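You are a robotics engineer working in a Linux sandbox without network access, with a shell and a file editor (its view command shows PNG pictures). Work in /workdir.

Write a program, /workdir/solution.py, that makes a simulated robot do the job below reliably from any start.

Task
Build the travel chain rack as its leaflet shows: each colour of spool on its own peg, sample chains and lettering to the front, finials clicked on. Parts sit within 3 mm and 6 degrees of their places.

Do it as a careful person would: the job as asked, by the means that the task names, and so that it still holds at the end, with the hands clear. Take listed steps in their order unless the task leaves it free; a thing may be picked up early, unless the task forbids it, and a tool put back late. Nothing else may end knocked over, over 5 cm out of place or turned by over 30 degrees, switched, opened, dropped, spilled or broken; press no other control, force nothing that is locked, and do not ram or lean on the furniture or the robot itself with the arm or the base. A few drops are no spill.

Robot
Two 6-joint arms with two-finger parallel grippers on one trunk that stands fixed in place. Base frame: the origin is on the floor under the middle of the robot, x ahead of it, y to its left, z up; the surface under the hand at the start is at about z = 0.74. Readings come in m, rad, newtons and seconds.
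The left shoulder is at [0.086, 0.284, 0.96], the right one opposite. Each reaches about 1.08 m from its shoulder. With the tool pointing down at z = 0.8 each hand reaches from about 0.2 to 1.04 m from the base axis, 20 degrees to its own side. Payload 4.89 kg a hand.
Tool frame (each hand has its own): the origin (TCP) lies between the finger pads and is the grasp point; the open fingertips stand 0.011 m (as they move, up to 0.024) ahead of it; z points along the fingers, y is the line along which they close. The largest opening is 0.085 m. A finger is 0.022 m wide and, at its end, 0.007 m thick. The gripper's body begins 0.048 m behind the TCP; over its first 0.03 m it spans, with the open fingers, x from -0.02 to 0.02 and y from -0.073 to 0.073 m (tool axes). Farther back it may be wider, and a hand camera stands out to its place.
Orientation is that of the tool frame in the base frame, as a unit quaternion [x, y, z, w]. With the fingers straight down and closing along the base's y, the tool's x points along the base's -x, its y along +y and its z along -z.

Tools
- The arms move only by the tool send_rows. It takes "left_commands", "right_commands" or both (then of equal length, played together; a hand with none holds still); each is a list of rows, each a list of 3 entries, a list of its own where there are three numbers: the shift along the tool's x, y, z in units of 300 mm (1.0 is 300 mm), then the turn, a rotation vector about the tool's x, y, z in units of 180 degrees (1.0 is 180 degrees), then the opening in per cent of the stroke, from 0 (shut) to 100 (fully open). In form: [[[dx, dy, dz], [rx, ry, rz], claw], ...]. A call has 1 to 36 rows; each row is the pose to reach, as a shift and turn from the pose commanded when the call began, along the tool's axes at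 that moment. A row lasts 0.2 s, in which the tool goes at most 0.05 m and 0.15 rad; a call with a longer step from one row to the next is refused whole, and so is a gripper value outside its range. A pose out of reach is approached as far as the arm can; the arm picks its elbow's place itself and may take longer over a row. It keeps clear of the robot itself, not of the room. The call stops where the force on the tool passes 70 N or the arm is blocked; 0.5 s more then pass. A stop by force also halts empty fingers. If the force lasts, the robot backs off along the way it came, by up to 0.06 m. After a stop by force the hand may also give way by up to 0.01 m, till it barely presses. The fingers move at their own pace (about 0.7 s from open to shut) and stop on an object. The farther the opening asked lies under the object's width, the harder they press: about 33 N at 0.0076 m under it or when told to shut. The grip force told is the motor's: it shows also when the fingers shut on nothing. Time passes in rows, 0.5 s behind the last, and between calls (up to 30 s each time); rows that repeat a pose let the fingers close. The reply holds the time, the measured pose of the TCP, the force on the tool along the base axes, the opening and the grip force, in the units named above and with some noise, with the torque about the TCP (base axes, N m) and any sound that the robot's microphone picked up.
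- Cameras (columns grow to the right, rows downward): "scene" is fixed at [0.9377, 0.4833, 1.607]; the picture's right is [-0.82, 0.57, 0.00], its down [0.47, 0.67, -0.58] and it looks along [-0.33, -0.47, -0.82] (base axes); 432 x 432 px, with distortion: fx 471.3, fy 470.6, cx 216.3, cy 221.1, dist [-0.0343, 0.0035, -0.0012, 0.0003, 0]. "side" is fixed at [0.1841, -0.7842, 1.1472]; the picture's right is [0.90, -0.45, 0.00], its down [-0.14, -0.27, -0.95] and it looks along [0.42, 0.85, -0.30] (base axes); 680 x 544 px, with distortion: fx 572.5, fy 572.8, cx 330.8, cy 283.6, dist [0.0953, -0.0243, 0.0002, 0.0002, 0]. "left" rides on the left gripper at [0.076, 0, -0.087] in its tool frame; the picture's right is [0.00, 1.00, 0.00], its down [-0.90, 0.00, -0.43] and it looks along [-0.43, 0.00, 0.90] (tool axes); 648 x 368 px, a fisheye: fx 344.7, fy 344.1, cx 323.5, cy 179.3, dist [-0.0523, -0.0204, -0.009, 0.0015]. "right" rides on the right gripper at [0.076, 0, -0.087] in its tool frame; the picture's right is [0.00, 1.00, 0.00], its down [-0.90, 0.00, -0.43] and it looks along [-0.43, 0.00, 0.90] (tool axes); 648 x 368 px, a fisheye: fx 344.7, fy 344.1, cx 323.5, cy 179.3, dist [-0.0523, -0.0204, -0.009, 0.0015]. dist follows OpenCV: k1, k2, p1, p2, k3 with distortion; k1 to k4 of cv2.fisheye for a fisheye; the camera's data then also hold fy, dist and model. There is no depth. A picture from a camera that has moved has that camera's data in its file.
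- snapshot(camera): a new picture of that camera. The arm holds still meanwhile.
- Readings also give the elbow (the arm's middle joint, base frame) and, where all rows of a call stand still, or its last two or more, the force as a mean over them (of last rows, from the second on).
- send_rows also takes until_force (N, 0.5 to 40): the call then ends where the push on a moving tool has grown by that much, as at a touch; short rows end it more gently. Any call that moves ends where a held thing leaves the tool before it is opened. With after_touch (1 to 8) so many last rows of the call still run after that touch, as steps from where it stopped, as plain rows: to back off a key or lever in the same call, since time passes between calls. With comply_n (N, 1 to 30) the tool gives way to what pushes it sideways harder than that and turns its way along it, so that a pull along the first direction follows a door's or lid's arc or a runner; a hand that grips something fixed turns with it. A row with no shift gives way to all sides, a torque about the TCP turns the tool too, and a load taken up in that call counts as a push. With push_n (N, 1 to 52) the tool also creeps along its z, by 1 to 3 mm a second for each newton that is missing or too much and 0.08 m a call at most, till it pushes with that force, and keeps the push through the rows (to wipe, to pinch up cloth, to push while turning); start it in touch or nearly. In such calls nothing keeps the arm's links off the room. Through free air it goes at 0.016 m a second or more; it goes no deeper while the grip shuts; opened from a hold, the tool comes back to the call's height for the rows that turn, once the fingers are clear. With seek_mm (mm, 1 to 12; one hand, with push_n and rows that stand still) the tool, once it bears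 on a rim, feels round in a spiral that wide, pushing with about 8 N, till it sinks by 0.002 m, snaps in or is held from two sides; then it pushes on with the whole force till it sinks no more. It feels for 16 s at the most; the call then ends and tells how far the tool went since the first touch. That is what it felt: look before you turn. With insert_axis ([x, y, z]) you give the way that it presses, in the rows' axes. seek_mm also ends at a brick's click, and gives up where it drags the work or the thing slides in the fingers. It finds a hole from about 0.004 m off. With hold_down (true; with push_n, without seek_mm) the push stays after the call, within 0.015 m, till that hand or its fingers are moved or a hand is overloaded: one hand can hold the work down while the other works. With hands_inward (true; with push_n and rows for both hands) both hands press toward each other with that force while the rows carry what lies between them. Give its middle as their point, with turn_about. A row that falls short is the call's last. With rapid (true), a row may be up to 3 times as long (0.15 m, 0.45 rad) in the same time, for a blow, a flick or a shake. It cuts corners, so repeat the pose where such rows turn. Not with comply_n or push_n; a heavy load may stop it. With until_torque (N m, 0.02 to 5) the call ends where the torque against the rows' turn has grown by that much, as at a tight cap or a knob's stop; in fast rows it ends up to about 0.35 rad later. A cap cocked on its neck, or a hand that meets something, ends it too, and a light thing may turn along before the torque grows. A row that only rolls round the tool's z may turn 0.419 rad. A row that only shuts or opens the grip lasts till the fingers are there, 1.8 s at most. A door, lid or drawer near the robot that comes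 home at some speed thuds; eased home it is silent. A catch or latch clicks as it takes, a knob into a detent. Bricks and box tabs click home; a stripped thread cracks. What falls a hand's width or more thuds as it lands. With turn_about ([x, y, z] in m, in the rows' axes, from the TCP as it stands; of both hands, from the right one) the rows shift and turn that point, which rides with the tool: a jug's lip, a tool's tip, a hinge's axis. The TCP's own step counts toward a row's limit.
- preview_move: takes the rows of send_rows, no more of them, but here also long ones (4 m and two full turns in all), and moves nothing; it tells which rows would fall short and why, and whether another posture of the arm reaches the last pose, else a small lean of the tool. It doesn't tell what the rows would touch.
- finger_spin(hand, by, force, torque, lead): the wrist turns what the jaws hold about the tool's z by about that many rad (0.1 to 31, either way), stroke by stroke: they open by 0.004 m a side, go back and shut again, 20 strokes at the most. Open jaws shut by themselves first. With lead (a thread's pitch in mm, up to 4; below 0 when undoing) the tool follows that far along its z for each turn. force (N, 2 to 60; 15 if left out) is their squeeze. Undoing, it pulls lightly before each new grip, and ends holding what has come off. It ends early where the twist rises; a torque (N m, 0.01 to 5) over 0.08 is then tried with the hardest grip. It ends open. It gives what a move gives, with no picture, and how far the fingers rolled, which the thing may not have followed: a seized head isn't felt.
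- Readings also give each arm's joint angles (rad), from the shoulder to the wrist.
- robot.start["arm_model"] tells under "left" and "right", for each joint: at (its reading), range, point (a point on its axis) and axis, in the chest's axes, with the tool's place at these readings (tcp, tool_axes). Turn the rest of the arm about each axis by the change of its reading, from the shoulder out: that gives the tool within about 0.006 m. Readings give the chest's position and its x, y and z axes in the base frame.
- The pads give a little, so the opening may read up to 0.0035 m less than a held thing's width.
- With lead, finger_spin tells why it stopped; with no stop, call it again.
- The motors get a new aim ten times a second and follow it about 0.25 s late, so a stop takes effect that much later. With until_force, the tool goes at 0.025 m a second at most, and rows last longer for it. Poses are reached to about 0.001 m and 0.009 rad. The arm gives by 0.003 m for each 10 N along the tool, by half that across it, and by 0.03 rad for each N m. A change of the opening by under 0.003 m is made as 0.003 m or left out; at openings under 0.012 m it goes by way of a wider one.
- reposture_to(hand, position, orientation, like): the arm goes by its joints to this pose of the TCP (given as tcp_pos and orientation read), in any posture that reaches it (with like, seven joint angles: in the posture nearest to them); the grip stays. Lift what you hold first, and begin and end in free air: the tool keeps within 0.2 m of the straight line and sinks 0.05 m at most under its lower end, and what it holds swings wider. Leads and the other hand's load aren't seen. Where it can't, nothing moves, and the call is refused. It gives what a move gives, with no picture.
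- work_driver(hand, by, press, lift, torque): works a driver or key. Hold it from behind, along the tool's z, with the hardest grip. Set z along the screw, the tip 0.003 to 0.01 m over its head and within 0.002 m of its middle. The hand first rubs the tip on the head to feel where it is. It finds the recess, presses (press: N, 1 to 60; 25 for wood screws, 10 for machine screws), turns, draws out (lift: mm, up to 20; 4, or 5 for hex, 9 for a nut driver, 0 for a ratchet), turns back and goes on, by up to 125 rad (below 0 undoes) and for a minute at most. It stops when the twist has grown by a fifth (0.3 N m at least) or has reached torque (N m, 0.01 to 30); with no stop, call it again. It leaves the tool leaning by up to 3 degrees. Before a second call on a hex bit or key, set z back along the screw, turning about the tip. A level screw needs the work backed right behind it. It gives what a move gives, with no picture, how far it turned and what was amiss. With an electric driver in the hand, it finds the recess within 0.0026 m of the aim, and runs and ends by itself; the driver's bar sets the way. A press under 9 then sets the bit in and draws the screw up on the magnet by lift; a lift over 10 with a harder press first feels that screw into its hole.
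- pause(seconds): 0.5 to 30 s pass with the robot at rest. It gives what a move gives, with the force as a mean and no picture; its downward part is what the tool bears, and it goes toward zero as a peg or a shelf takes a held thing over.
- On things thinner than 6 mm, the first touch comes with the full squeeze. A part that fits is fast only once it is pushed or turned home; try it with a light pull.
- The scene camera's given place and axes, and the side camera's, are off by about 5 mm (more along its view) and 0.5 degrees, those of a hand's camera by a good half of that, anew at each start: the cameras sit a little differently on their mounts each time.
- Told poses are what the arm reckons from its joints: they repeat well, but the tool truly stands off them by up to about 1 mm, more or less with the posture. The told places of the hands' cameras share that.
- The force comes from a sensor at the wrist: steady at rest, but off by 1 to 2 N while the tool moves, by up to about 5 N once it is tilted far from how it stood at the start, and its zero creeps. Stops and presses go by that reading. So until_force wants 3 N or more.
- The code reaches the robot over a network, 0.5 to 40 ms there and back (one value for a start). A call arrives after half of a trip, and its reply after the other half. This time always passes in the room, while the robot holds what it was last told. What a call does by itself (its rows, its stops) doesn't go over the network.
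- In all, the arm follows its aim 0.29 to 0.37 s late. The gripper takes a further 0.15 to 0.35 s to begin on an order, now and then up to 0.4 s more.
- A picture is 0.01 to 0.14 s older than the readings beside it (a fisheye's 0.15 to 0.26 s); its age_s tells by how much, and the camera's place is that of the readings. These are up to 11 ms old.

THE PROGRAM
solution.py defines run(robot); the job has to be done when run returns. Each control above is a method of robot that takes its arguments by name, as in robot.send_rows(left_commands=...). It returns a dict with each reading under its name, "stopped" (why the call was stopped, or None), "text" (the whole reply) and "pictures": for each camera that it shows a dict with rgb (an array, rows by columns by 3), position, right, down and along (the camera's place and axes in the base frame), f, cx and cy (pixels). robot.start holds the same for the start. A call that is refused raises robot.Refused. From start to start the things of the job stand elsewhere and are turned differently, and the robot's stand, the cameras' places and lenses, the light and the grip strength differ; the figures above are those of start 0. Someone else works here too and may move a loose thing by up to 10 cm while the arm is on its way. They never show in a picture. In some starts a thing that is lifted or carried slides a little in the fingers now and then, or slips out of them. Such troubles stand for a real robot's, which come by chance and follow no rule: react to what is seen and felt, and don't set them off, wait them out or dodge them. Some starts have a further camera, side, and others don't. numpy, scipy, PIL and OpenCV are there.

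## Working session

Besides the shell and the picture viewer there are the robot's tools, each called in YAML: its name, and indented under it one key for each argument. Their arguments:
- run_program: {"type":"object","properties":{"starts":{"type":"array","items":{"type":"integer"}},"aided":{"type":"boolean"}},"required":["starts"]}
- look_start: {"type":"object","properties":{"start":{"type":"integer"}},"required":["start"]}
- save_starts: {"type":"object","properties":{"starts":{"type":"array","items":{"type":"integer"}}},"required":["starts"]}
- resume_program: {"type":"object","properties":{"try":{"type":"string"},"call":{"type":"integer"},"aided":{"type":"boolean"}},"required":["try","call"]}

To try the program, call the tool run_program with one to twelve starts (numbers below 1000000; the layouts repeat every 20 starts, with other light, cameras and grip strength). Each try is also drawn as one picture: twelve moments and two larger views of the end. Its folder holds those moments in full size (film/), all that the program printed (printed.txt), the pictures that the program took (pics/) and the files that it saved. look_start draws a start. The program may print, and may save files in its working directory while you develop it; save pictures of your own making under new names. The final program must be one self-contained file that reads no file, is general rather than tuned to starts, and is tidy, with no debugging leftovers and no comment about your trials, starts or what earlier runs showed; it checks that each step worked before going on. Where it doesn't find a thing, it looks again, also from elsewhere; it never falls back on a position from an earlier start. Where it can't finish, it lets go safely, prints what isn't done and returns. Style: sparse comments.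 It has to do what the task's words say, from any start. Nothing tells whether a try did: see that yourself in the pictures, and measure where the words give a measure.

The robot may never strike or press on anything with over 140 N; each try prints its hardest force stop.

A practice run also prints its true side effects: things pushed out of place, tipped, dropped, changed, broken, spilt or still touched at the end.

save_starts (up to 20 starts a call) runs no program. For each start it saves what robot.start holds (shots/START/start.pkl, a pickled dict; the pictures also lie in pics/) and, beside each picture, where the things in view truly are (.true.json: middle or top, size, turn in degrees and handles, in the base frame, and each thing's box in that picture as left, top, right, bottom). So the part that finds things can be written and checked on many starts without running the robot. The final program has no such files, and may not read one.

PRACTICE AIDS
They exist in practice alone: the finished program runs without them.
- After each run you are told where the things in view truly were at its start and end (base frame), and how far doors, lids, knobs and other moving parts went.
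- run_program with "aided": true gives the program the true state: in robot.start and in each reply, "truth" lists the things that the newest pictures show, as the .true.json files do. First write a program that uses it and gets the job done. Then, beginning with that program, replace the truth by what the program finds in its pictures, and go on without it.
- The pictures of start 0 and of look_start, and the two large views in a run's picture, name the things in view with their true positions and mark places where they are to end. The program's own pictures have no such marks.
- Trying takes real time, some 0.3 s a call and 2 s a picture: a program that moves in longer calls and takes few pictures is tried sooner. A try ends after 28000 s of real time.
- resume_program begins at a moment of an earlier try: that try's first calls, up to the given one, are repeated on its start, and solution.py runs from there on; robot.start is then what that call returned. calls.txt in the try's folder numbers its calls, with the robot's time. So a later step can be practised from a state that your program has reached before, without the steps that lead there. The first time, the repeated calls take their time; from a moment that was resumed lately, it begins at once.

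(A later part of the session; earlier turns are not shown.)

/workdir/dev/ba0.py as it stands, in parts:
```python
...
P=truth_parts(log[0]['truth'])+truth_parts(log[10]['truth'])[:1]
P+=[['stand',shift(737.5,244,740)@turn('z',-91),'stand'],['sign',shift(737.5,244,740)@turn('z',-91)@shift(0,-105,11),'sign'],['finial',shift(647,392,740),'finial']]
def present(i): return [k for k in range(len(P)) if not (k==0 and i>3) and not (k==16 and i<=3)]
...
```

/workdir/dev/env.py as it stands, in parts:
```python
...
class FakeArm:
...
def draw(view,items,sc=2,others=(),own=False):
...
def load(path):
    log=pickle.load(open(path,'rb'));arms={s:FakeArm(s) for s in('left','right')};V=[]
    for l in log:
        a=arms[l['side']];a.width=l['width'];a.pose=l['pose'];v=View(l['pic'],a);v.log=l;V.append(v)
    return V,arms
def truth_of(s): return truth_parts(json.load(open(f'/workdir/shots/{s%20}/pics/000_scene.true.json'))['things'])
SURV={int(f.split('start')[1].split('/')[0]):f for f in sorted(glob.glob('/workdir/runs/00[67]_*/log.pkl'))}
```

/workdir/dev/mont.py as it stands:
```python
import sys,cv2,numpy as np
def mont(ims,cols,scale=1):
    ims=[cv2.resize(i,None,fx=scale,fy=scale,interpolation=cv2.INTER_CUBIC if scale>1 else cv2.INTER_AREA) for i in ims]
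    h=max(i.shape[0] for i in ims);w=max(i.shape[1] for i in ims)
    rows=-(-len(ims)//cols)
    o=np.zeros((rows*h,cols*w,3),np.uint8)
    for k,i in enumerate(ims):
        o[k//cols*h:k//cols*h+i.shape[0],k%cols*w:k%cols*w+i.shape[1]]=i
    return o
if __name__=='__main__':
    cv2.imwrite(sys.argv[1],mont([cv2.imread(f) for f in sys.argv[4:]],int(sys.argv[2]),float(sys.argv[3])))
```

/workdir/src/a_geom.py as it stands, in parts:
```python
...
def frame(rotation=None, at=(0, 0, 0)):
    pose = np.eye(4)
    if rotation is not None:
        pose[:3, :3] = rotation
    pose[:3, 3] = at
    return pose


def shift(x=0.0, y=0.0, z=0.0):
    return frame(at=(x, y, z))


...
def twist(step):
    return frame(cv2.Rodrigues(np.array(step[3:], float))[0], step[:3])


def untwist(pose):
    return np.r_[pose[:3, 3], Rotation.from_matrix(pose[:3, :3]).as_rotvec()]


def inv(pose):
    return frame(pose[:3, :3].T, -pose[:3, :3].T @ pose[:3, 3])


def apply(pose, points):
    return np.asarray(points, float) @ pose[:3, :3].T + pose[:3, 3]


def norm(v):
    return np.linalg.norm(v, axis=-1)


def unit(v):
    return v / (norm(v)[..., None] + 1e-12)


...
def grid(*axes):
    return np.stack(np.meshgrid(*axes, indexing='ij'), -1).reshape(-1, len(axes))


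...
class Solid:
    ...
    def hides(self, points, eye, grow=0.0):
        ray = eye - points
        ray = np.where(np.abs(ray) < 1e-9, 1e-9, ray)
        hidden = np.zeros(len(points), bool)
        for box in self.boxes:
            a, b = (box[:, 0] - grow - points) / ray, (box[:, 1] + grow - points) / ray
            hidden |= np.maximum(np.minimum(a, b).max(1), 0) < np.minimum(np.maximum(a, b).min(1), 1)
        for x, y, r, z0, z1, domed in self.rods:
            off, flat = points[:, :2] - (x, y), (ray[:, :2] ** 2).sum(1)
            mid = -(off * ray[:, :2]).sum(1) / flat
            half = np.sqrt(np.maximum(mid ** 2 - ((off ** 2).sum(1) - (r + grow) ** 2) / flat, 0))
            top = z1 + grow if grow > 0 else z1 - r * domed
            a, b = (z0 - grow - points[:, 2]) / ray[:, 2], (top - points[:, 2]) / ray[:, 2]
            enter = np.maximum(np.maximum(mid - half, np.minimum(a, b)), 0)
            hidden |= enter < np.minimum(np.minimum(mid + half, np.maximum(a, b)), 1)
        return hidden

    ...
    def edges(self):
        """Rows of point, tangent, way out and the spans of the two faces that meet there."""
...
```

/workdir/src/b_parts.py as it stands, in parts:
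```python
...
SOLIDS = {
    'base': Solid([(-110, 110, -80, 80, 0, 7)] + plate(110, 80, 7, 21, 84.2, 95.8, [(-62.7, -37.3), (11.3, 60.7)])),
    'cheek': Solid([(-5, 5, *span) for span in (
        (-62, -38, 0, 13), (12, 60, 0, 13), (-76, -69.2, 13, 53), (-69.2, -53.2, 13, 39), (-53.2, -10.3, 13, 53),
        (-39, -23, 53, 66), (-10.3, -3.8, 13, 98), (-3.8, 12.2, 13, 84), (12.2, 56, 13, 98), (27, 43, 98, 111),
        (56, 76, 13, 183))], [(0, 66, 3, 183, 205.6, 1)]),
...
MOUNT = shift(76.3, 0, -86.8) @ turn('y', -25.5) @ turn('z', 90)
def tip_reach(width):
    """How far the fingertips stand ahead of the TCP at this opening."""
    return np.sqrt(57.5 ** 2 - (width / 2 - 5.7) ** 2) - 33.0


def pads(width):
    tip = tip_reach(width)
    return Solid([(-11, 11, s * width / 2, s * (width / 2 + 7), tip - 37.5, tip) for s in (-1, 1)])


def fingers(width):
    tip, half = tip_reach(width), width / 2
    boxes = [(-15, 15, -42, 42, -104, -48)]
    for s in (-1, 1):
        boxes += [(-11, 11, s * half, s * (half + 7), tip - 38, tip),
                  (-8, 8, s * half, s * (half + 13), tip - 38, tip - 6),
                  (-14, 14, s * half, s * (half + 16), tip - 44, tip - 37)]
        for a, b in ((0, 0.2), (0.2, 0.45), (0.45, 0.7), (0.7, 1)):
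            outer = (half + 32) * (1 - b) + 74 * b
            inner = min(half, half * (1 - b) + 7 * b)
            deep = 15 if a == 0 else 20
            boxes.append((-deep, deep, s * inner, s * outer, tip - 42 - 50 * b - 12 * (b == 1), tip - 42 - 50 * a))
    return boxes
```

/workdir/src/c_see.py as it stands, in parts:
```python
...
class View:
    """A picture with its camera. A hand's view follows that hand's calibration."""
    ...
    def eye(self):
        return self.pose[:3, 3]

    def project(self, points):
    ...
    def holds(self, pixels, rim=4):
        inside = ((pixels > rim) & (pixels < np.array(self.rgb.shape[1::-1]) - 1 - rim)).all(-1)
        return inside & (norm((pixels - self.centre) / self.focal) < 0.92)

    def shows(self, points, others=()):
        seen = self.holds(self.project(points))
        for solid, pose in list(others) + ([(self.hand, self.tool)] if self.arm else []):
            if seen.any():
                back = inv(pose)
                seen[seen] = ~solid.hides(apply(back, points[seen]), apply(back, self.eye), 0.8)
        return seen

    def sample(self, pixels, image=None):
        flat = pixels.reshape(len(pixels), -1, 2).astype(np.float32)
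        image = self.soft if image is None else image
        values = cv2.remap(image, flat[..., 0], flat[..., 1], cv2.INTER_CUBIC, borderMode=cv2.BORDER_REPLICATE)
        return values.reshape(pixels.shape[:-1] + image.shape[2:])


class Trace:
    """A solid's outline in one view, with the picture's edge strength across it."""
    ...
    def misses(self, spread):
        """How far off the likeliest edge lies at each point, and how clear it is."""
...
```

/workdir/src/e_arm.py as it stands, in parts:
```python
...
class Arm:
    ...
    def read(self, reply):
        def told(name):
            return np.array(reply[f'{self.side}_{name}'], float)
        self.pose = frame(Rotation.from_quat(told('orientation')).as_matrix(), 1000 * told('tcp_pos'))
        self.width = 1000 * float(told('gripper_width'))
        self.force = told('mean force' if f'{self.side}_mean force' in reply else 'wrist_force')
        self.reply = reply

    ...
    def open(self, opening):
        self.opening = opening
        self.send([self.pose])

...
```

View /workdir/v/a.png

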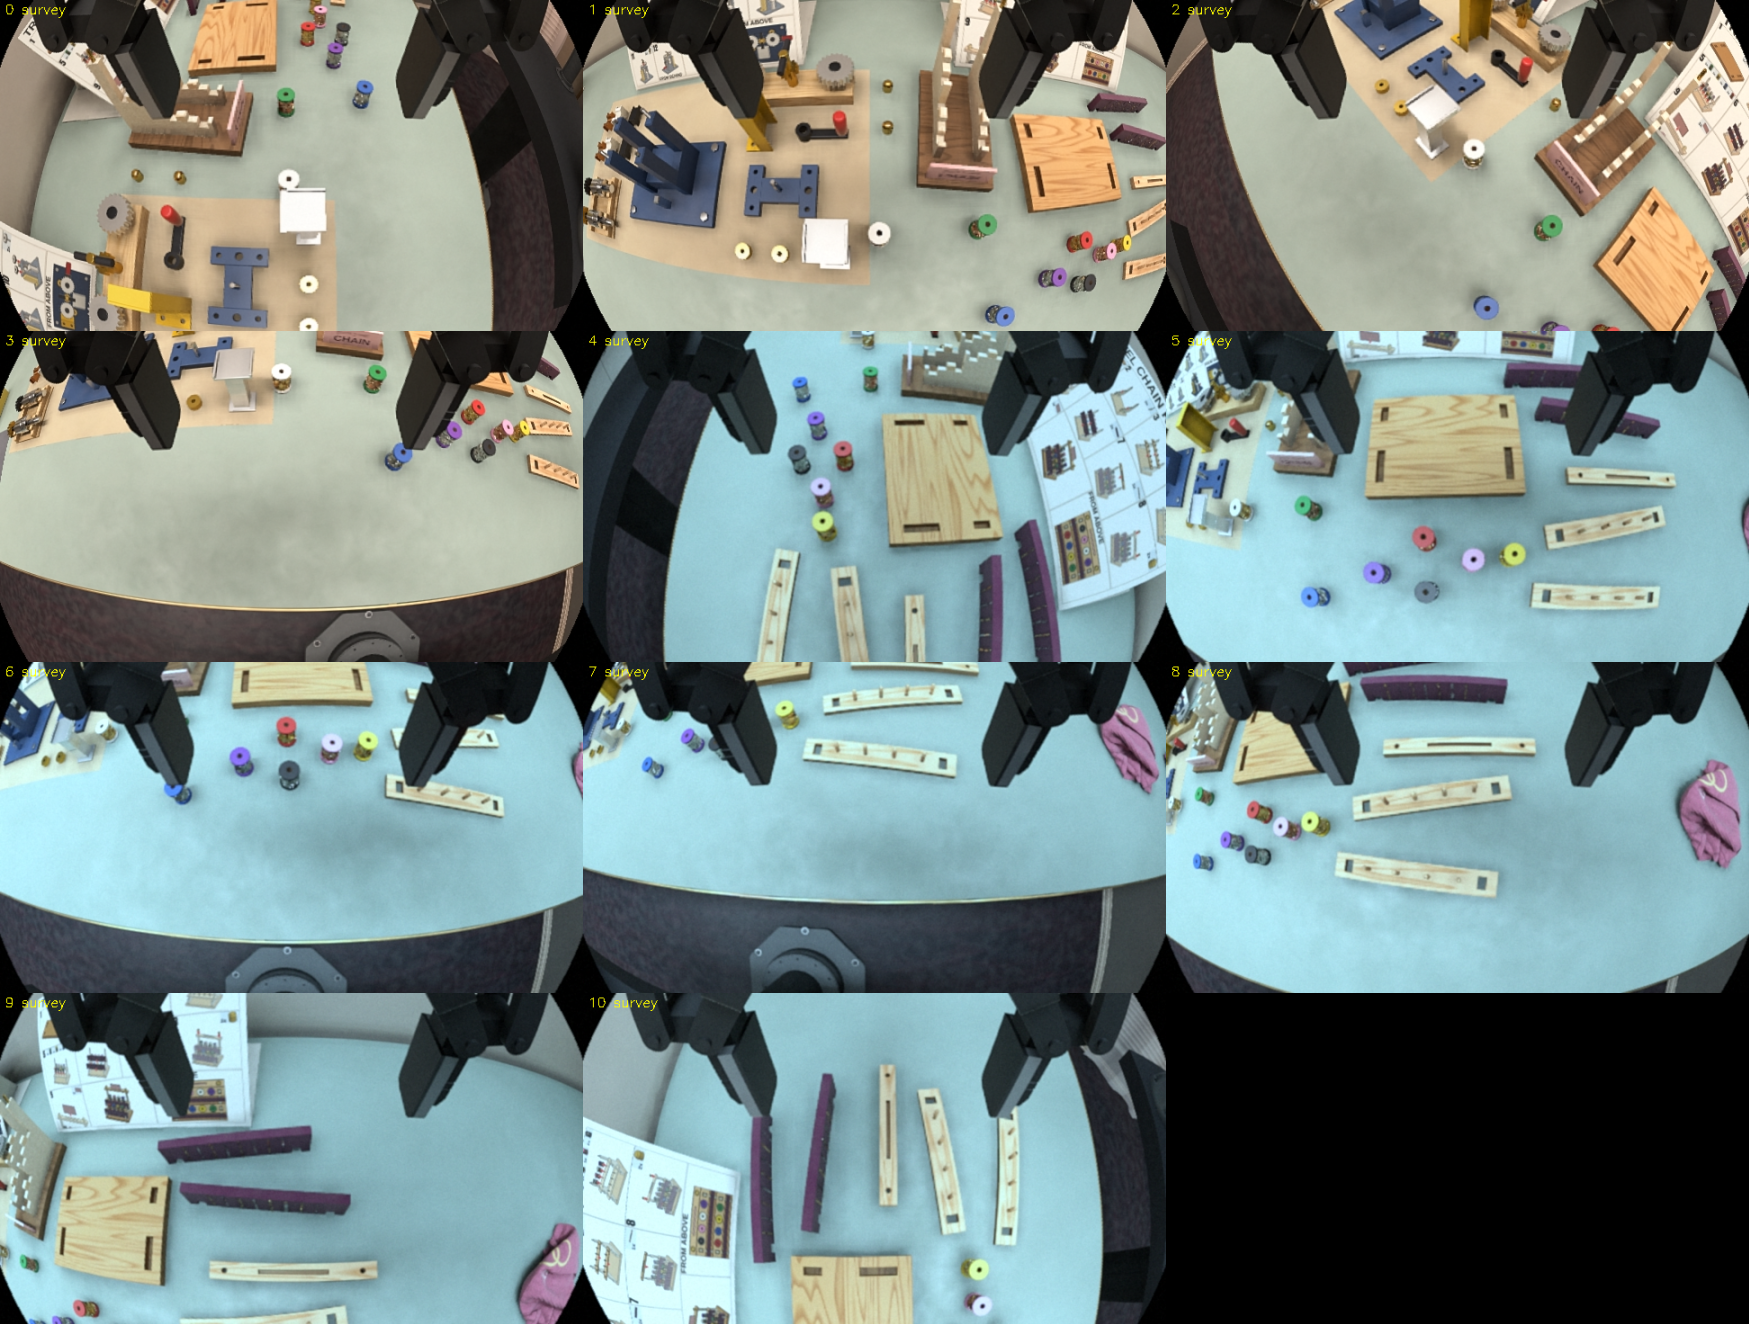

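View /workdir/v/b.png

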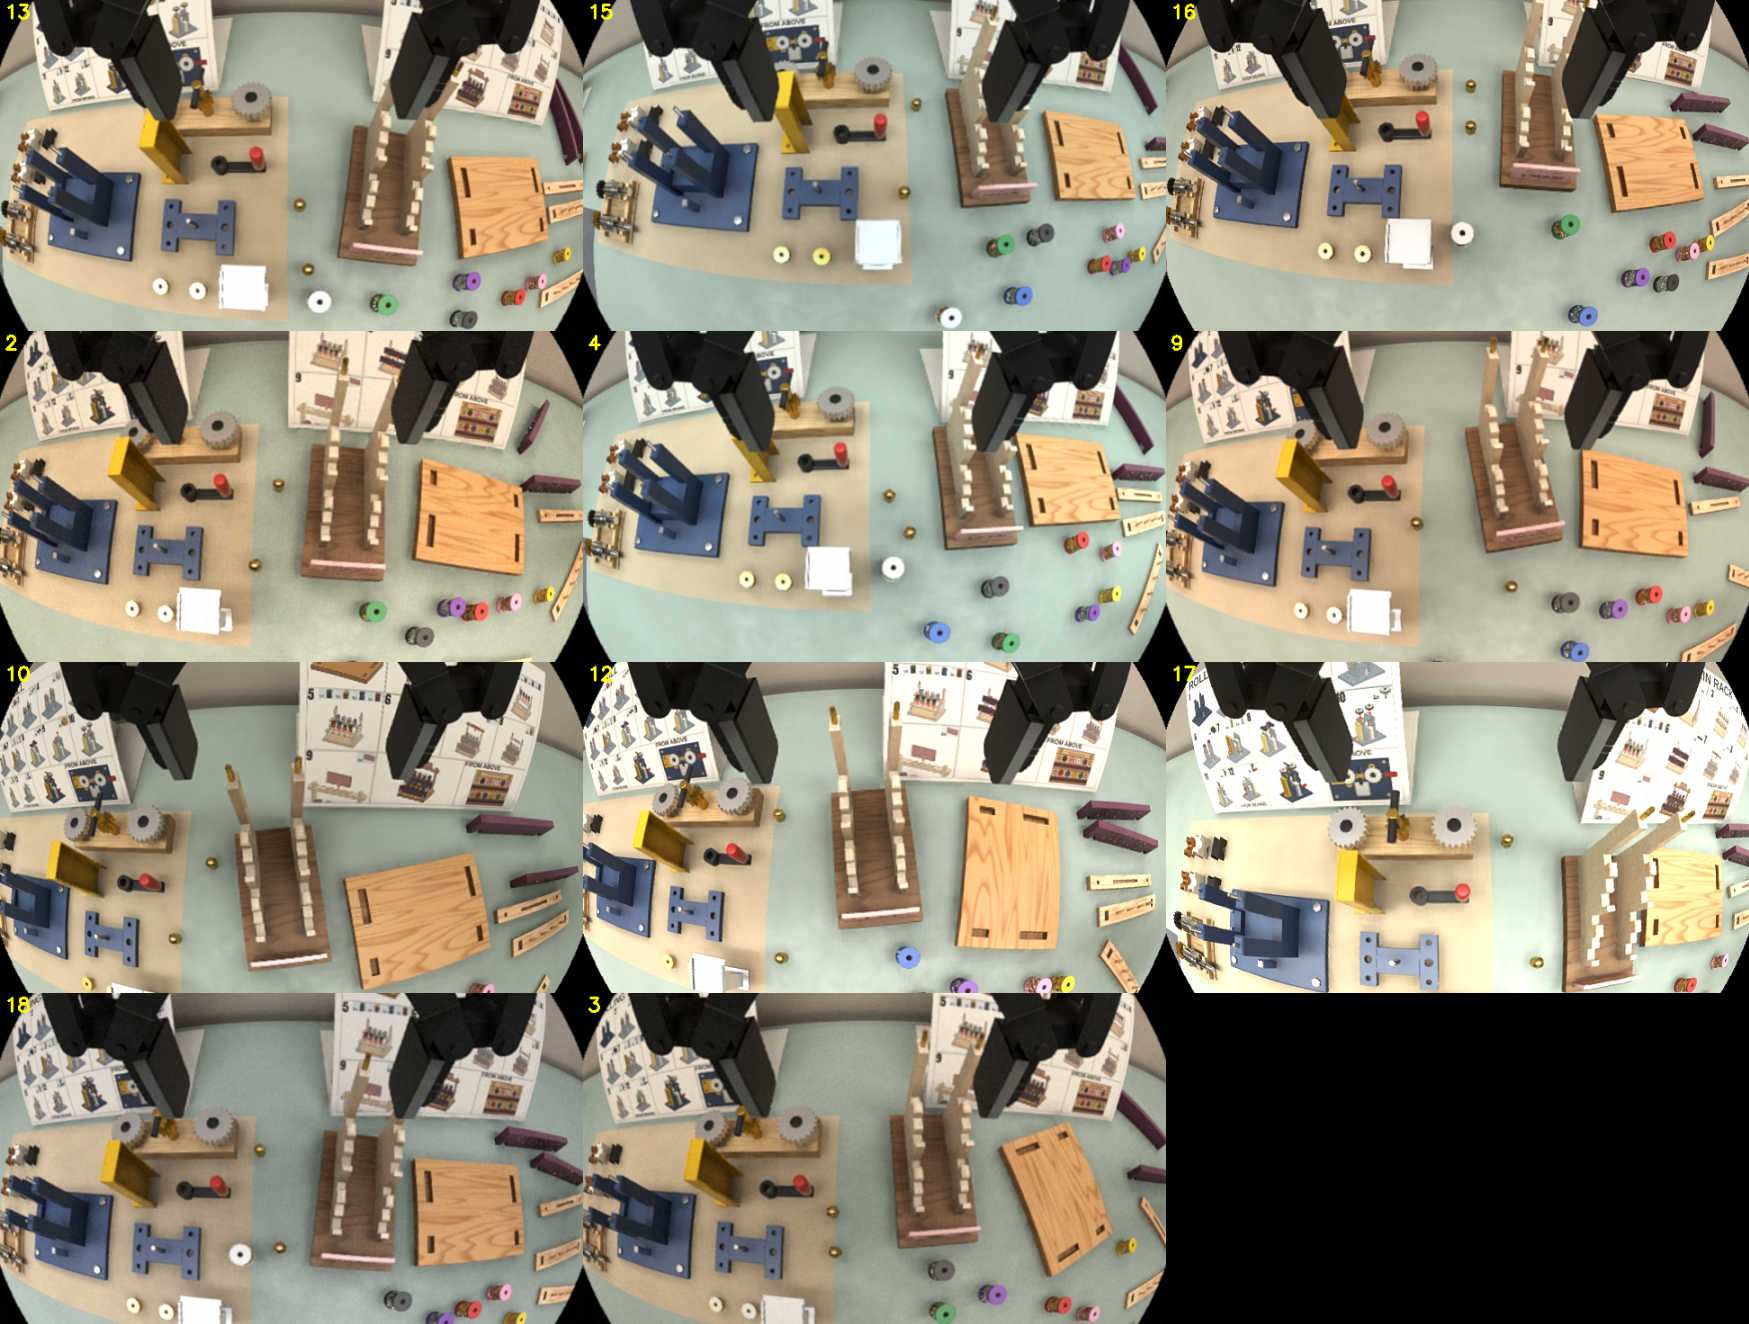

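```bash
cd /workdir && cat >> src/c_see.py <<'E'
def traces(items, views, reach, others=()):
    found = []
    for view, item in itertools.product(views, items):
        found.append(Trace(view, *item, reach, [o for o in items if o is not item] + list(others)))
    return [t for t in found if t.count]


def agreement(found, least=12):
    """The share of the outline that lies on clear edges."""
    hits = [clear * (np.abs(miss) < 1.1) for miss, clear in (t.misses(1.5) for t in found)]
    return sum(h.sum() for h in hits) / max(sum(map(len, hits)), least)


def sweep(found, carrier, slack):
    """The twist within the slack that puts most of the outline on edges."""
    jacobian = np.concatenate([t.jacobian(carrier) for t in found])
    merit = np.concatenate([t.strength / (t.strength + 2) for t in found])
    keep = slice(None, None, len(merit) // 500 + 1)
    jacobian, merit = jacobian[keep], merit[keep]
    wide = slack * np.percentile(np.abs(jacobian), 80, axis=0)
    counts = (wide / 1.2).astype(int)
    while np.prod(2.0 * counts + 1) > 12000:
        counts[counts.argmax()] -= 1
    steps = grid(*[np.linspace(-s, s, 2 * n + 1) * (n > 0) for s, n in zip(slack, counts)])
    index = np.rint((steps @ jacobian.T - found[0].across[0]) / Trace.STEP).astype(int)
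    total = merit[np.arange(len(merit)), np.clip(index, 0, merit.shape[1] - 1)].mean(1)
    return steps[np.argmax(total * (1 - 0.03 * ((steps / slack) ** 2).sum(1)))]


def fit(items, views, carrier, slack, others=()):
    """Moves the items as one onto their edges in the views; gives that move and the agreement.

    The slack is how far they may be off, along (mm) and about (degrees) the carrier's axes."""
    slack = np.r_[slack[:3], np.radians(slack[3:])] + 1e-6
    step = np.zeros(6)

    def traced(reach):
        here = carrier @ twist(step)
        return here, traces([(solid, here @ inv(carrier) @ pose) for solid, pose in items], views, reach, others)

    here, found = traced(3)
    if found:
        reach = max(np.percentile(norm(t.jacobian(here) * slack), 90) for t in found)
        if reach > 2:
            step = sweep(traced(min(int(1.3 * reach) + 2, 45))[1], here, slack)
    for spread in (3, 2, 1.5):
        here, found = traced(4)
        if not found:
            return np.eye(4), 0.0
        jacobian = np.concatenate([t.jacobian(here) for t in found])
        miss, clear = np.concatenate([t.misses(spread) for t in found], axis=1)
        more = np.zeros(6)
        for _ in range(4):
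            weight = clear / (1 + ((miss - jacobian @ more) * 2.5 / spread) ** 2)
            stiff = jacobian.T @ (jacobian * weight[:, None]) + np.diag(4 / slack ** 2)
            more = np.linalg.solve(stiff, jacobian.T @ (weight * miss) - 4 * step / slack ** 2)
        step = untwist(twist(step) @ twist(more))
    here, found = traced(3)
    return here @ inv(carrier), agreement(found)


def calibrate(arm, views, groups, others):
    """Finds how the camera sits on the hand, from rigid groups seen in many views and from the finger pads."""
    moves = [np.eye(4) for _ in groups]
    loose = np.r_[[3.0] * 3, [0.008] * 3, np.tile([5, 5, 0.1, 1e-4, 1e-4, 0.05], len(groups)), 3.0]
    for reach, spread in ((9, 7), (6, 4), (4, 2.5), (3, 1.5), (3, 1.5)):
        placed = [[(solid, move @ pose) for solid, pose in group] for group, move in zip(groups, moves)]
        carriers = [shift(*group[0][1][:3, 3]) for group in placed]
        stiff, push = np.diag(loose ** -2), np.zeros(len(loose))
        push[:6] = -untwist(inv(MOUNT) @ arm.mount) / loose[:6] ** 2
        found = [(None, Trace(view, pads(view.width), view.tool, 3 * reach, own=True)) for view in views[:PADV]]
        for k, group in enumerate(placed):
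            rest = [item for other in placed if other is not group for item in other] + others
            found += [(k, t) for t in traces(group, views, reach, rest)]
        for k, t in found:
            miss, clear = t.misses(spread * (3 if k is None else 1))
            weight = clear / (1 + (miss * 2.5 / spread) ** 2)
            jacobian = np.zeros((t.count, len(loose)))
            jacobian[:, :6] = -t.jacobian(t.view.pose)
            if k is not None:
                jacobian[:, 6 + 6 * k:12 + 6 * k] = t.jacobian(carriers[k])
                jacobian[:, -1] = t.pull[:, 2]*(PADV>0)
            stiff += jacobian.T @ (jacobian * weight[:, None])
            push += jacobian.T @ (weight * miss)
        step = np.linalg.solve(stiff, push)
        arm.mount = arm.mount @ twist(step[:6])
        for k, carrier in enumerate(carriers):
            level = step[6 + 6 * k:12 + 6 * k] * (1, 1, 0, 0, 0, 1) + (0, 0, step[-1], 0, 0, 0)
            moves[k] = carrier @ twist(level) @ inv(carrier) @ moves[k]
    return moves


E
python3 - <<'E'
s=open('/workdir/src/c_see.py').read()
s=s.replace('''            if seen.any():
                back = inv(pose)
                seen[seen] = ~solid.hides(apply(back, points[seen]), apply(back, self.eye), 0.8)''','''            back = inv(pose)
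            seen[seen] = ~solid.hides(apply(back, points[seen]), apply(back, eye), 0.8)''').replace('''        seen = self.holds(self.project(points))
''','''        seen, eye = self.holds(self.project(points)), self.eye
''')
open('/workdir/src/c_see.py','w').write(s)
s=open('/workdir/src/a_geom.py').read()
s=s.replace('''        hidden = np.zeros(len(points), bool)
        for box in self.boxes:
            a, b = (box[:, 0] - grow - points) / ray, (box[:, 1] + grow - points) / ray
            hidden |= np.maximum(np.minimum(a, b).max(1), 0) < np.minimum(np.maximum(a, b).min(1), 1)
''','''
        def crosses(low, high):
            a, b = (low - grow - points) / ray, (high + grow - points) / ray
            return np.maximum(np.minimum(a, b).max(1), 0) < np.minimum(np.maximum(a, b).min(1), 1)

        hidden = np.zeros(len(points), bool)
        if not crosses(self.low, self.high).any():
            return hidden
        for box in self.boxes:
            hidden |= crosses(box[:, 0], box[:, 1])
''')
open('/workdir/src/a_geom.py','w').write(s)
E
cat > dev/cal1.py <<'E'
import env
from env import *
env.PADV=0
out={}
for s,f in SURV.items():
    V,arms=load(f);P=truth_of(s);t0=time.time()
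    ch=[p for p in P if p[0]=='cheek'];st=ch[0][1].copy();st[:3,3]=(ch[0][1][:3,3]+ch[1][1][:3,3])/2;st[2,3]=740
    P+=[['stand',st,'stand'],['sign',st@shift(0,-103.1,10),'sign']]
    for side,arm in arms.items():
        vs=[v for v in V if v.arm is arm]
        mv=calibrate(arm,vs,[[(SOLIDS[k],p)] for k,p,_ in P],[])
        d=np.array([(m@p[1])[:2,3]-p[1][:2,3] for m,p in zip(mv,P)])
        m0=arm.mount.copy()
        for sp in (8,5,3,2):
            tr=[Trace(v,pads(v.width),v.tool,12,own=True) for v in vs]
            J=np.concatenate([t.jacobian(t.view.tool) for t in tr])[:,:3];m,w=np.concatenate([t.misses(sp) for t in tr],1);w=w/(1+(m/sp*2)**2)
            x=np.linalg.solve(J.T@(J*w[:,None]),J.T@(w*m));arm.mount=shift(*-x)@arm.mount
        print(s,side[0],untwist(inv(MOUNT)@m0)*[1,1,1,57,57,57],np.median(d,0),'pads',(m0@inv(arm.mount))[:3,3],round(time.time()-t0))
        if s==2 and side=='left':
            cv2.imwrite('v/a.png',draw(vs[3],[(pads(vs[3].width),vs[3].tool)],4,own=True)[100:650,450:2100])
        arm.mount=m0
        out[s,side]=(m0,[[p[0],m@p[1],p[2]] for m,p in zip(mv,P)])
pickle.dump(out,open('v/cal1.pkl','wb'))
E
export OMP_NUM_THREADS=1; time python3 dev/cal1.py
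```

```text
13 l [-1.25  0.51  4.17 -0.04  0.04  0.2 ] [-1.91  0.1 ] pads [ 0.31  1.13 -2.18] 3
13 r [ 2.36 -0.15  3.28 -0.1   0.01 -0.1 ] [-1.49  0.18] pads [ 0.91  0.37 -1.2 ] 8
15 l [ 2.94  2.18 -2.89  0.18  0.02  0.47] [-1.28 -3.62] pads [ 1.4  -0.31 -3.13] 2
15 r [ 3.33  3.5   0.72  0.27 -0.27 -0.38] [-1.99  0.33] pads [-0.47  0.91 -1.73] 6
16 l [ 0.12  1.18  3.95  0.17 -0.1   0.02] [-0.63 -3.33] pads [ 0.91  0.2  -1.22] 2
16 r [ 1.95  1.04  1.98 -0.05  0.35 -0.87] [-2.12  1.57] pads [ 0.99  1.15 -1.74] 6
2 l [ 0.12 -3.46  2.08 -0.05  0.09  0.31] [-1.64  0.05] pads [ 0.87  1.04 -1.2 ] 2
2 r [-1.71 -2.67 -8.58 -0.15  0.36 -0.52] [-2.53  1.14] pads [ 1.36  0.64 -0.53] 7
4 l [ 0.3  -1.48 -6.24 -0.03 -0.06 -0.42] [ 1.66 -2.24] pads [ 1.42  0.58 -3.09] 3
4 r [ 1.77  2.72 -3.04 -0.06 -0.06 -0.45] [-2.    1.24] pads [ 1.17  1.48 -1.11] 7
9 l [ 4.77 -2.44 -1.89 -0.14 -0.32  0.24] [-1.58 -2.67] pads [ 2.41  0.89 -2.88] 3
9 r [ 0.95  1.46 -2.91  0.14  0.11 -0.41] [-0.84  1.8 ] pads [ 0.49  1.81 -1.57] 7
10 l [ 1.42 -3.83 -8.96 -0.21 -0.2   0.21] [0.98 0.08] pads [ 0.92  0.73 -1.26] 2
10 r [-2.47 -1.02  7.89  0.05  0.25 -0.14] [-0.29 -0.16] pads [-0.17 -0.51 -1.28] 6
12 l [ 3.79 -0.8   3.43 -0.46  0.13 -0.03] [-0.45 -0.01] pads [ 0.93  1.33 -0.98] 2
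12 r [ 3.47  1.91 -1.06  0.04 -0.11 -0.42] [-0.87  1.54] pads [ 0.36  1.44 -1.83] 6
17 l [ 0.88 -1.73  0.6  -0.34 -0.12  0.1 ] [-1.61 -1.28] pads [-0.69 -0.13 -0.73] 3
17 r [-0.64 -2.39  2.12 -0.17  0.35 -0.59] [-1.72 -1.08] pads [ 1.   -1.2  -1.65] 7
18 l [ 1.16 -0.44 -3.59 -0.37 -0.16  0.28] [-2.   -1.24] pads [-0.99 -0.38  0.43] 2
18 r [ 1.55 -2.48 -1.77 -0.41  0.07 -0.08] [-4.59  2.74] pads [ 1.22  0.58 -1.74] 6
3 l [ 1.11  0.59 -3.58  0.08 -0.22 -0.37] [ 0.14 -1.83] pads [ 1.25  0.97 -1.89] 2
3 r [ 2.68 -1.78 -3.86 -0.08 -0.06 -0.2 ] [-1.95 -0.01] pads [-0.06  0.8  -1.64] 6
real	1m12.761s
user	1m6.878s
sys	0m0.240s
```

View /workdir/v/a.png

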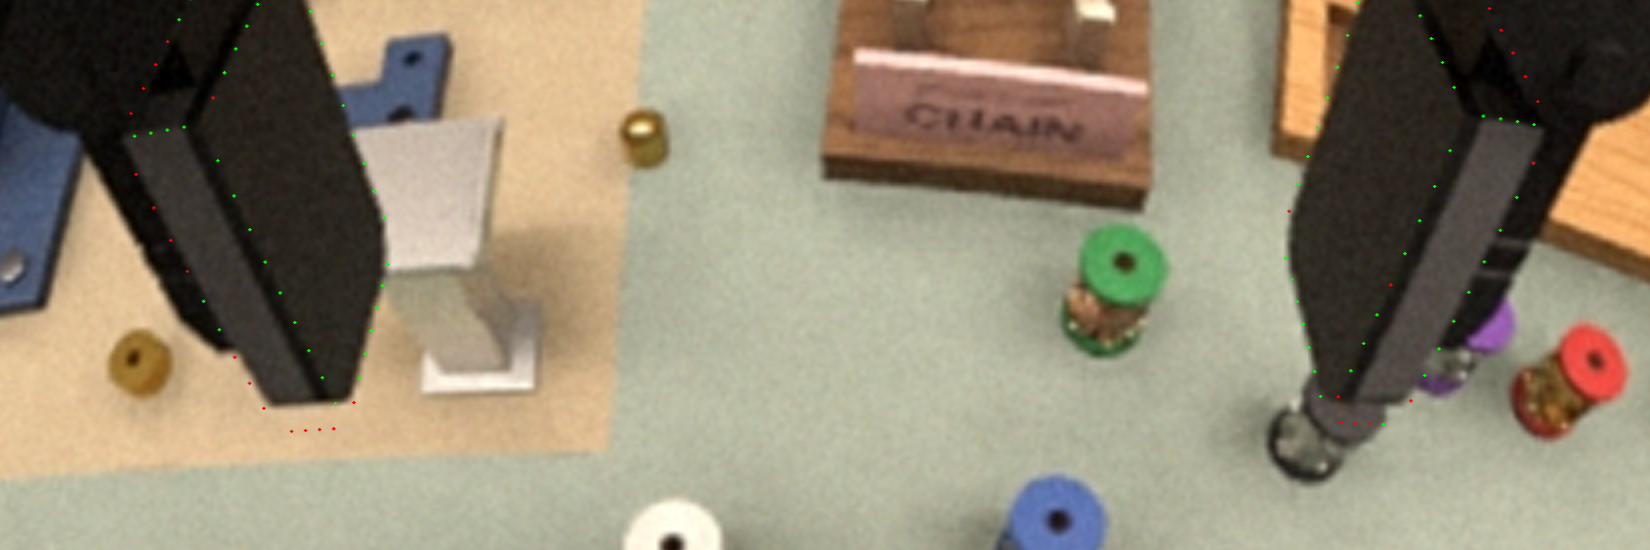

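```bash
cd /workdir && export OMP_NUM_THREADS=1; sed -i 's/shift(0,-105,11)/shift(0,-103.1,10)/' dev/ba0.py; python3 dev/ba0.py tcp | grep -v '^[0-9]* \[' | tail -36 | tr -d '\n' | sed 's/  */ /g'; echo; python3 - <<'E'
s=open('/workdir/src/b_parts.py').read()
a=s.index('def pads(');b=s.index('def fingers')
s=s[:a]+'''class Pads:
    """The silhouette of the finger pads, in the tool's frame."""
    HALF, CORNER = 11.0, 4.5

    def __init__(self, width):
        self.width = width

    def outline(self, eye):
        tip, half, r = tip_reach(self.width), self.HALF, self.CORNER
        x, y, z = np.eye(3)
        rows = []
        for s in (-1, 1):
            face = s * self.width / 2
            corner = np.array([half - r, face, tip - r])
            out = unit(np.cross(eye - corner, y))
            rows += [(np.linspace((-half, face, tip - 32), (-half, face, tip - r), 14), z, -x, 9 * x, 9 * x),
                     (np.linspace((r - half, face, tip), (half - r, face, tip), 10), x, z, -9 * z, -9 * z),
                     (corner + r * out + s * np.linspace(1, 6, 10)[:, None] * y, y, out, -9 * out, -9 * out)]
        return np.concatenate([np.stack(np.broadcast_arrays(*row), 1) for row in rows])


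'''+s[b:]
open('/workdir/src/b_parts.py','w').write(s)
E
cat > dev/pad.py <<'E'
from env import *
log=pickle.load(open('runs/004_start0/log.pkl','rb'))
arm=FakeArm('right');arm.mount=pickle.load(open('v/ba0.pkl','rb'))[0];V=[]
for l in log[:25]:
    arm.width=l['r']['right_gripper_width']*1e3; arm.pose=frame(l['R'],l['p']*1e3);V.append(View(l['pic'],arm))
ims=[]
for i in (3,11,16,19,22,23,24):
    v=V[i];t=Trace(v,Pads(v.width),v.tool,6,own=True);m,w=t.misses(4)
    mm=m/((t.rows[:,2]@v.tool[:3,:3].T)*t.pull).sum(1)
    print(i,round(v.width,1),np.array([np.median(x) for x in np.split(mm,[14,24,34,48,58])]))
    if i in (11,19):
        for s in (-1,1):
            g=grid(np.arange(-32,18,.1),np.arange(-16,16,.1)).reshape(500,320,2)
            P=np.dstack([g[...,1],0*g[...,0]+s*v.width/2,g[...,0]])
            im=(255*(np.clip(v.sample(v.project(apply(v.tool,P))),0,255)/255)**.6).astype(np.uint8)[...,::-1].copy()
            cv2.rectangle(im,(50,55),(270,430),(0,0,255),1);ims.append(im)
cv2.imwrite('v/a.png',mont(ims,4))
E
python3 dev/pad.py
```

```text
 ('bar', 'y') 7.0:-0.07 ('bar', 'z') 0.0:+0.41 14.0:+0.22 52.0:+0.00 ('base', 'x') 84.2:-0.16 95.8:+0.03 110.0:-0.16 ('base', 'y') -80.0:+0.18 -62.7:+0.08 -37.3:-0.01 11.3:-0.02 60.7:-0.15 80.0:-0.30 ('base', 'z') 0.0:+0.30 21.0:+0.01 ('cheek', 'cy') 66.0:-0.07 ('cheek', 'dome') 0:+0.03 ('cheek', 'r') 6.0:-0.03 ('cheek', 'x') 5.0:+0.12 ('cheek', 'y') -76.0:+0.02 -69.2:-0.13 -53.2:+0.10 -39.0:-0.07 -23.0:-0.11 -10.3:-0.20 -3.8:-0.33 12.2:-0.06 27.0:-0.08 43.0:-0.06 56.0:-0.09 76.0:-0.17 ('cheek', 'z') 39.0:-0.25 53.0:-0.15 66.0:-0.42 84.0:-0.14 98.0:-0.12 111.0:-0.28 183.0:-0.16 ('finial', 'dome') 0:-0.24 ('finial', 'r') 8.0:-0.15 16.0:-0.08 ('finial', 'z') 0.0:-0.19 ('rail', 'cx') 90.0:-0.06 ('rail', 'r') 7.4:-0.03 ('rail',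 'x') 45.6:+0.05 110.0:-0.21 ('rail', 'y') 3.1:-0.07 12.0:-0.17 ('rail', 'z') 0.0:+0.14 14.0:-0.08 ('shelf', 'cx') 20.2:-0.15 60.5:-0.39 ('shelf', 'dome') 0:+0.65 ('shelf', 'r') 6.0:+0.04 ('shelf', 'x') 84.1:-0.03 95.9:+0.09 110.0:-0.14 ('shelf', 'y') 8.8:-0.06 17.0:-0.10 ('shelf', 'z') 0.0:+0.29 10.0:+0.33 ('sign', 'x') 45.0:+0.05 ('sign', 'y') 2.5:+0.05 ('sign', 'z') 50.0:+0.02 ('spool', 'r') 7.0:-0.10 13.5:-0.04 24.4:+0.06 ('spool', 'z') 0.0:+0.52 4.5:-0.19 38.5:+0.30 43.0:+0.23 ('stand', 'x') 55.0:-0.04 ('stand', 'y') -115.0:+0.14 80.0:-0.17 ('stand', 'z') 0.0:+0.43 19.0:-0.16 [-29.97 0.18 5.92 -0.03 -0.04 -0.04][30.05 0.1 6.06 -0.04 -0.02 0.04][ 0.1 -103.08 10.22 -0.22 -0.05 0.01]
3 85.3 [ 0.42  0.46  0.09 -0.55 -1.02 -0.62]
11 85.3 [ 0.43  0.39 -0.4  -0.39 -0.83 -0.29]
16 85.3 [ 0.43  0.44 -0.35 -0.52 -0.88 -0.51]
19 85.3 [ 0.54  0.49 -0.34 -0.6  -0.97 -0.53]
22 51.3 [ 0.66  0.64 -0.39 -0.9  -1.08 -0.48]
23 25.2 [ 0.87  1.75 -0.35 -1.92 -2.33 -0.41]
24 0.0 [33.24 16.02 -0.41 33.24 16.02 -0.43]
```

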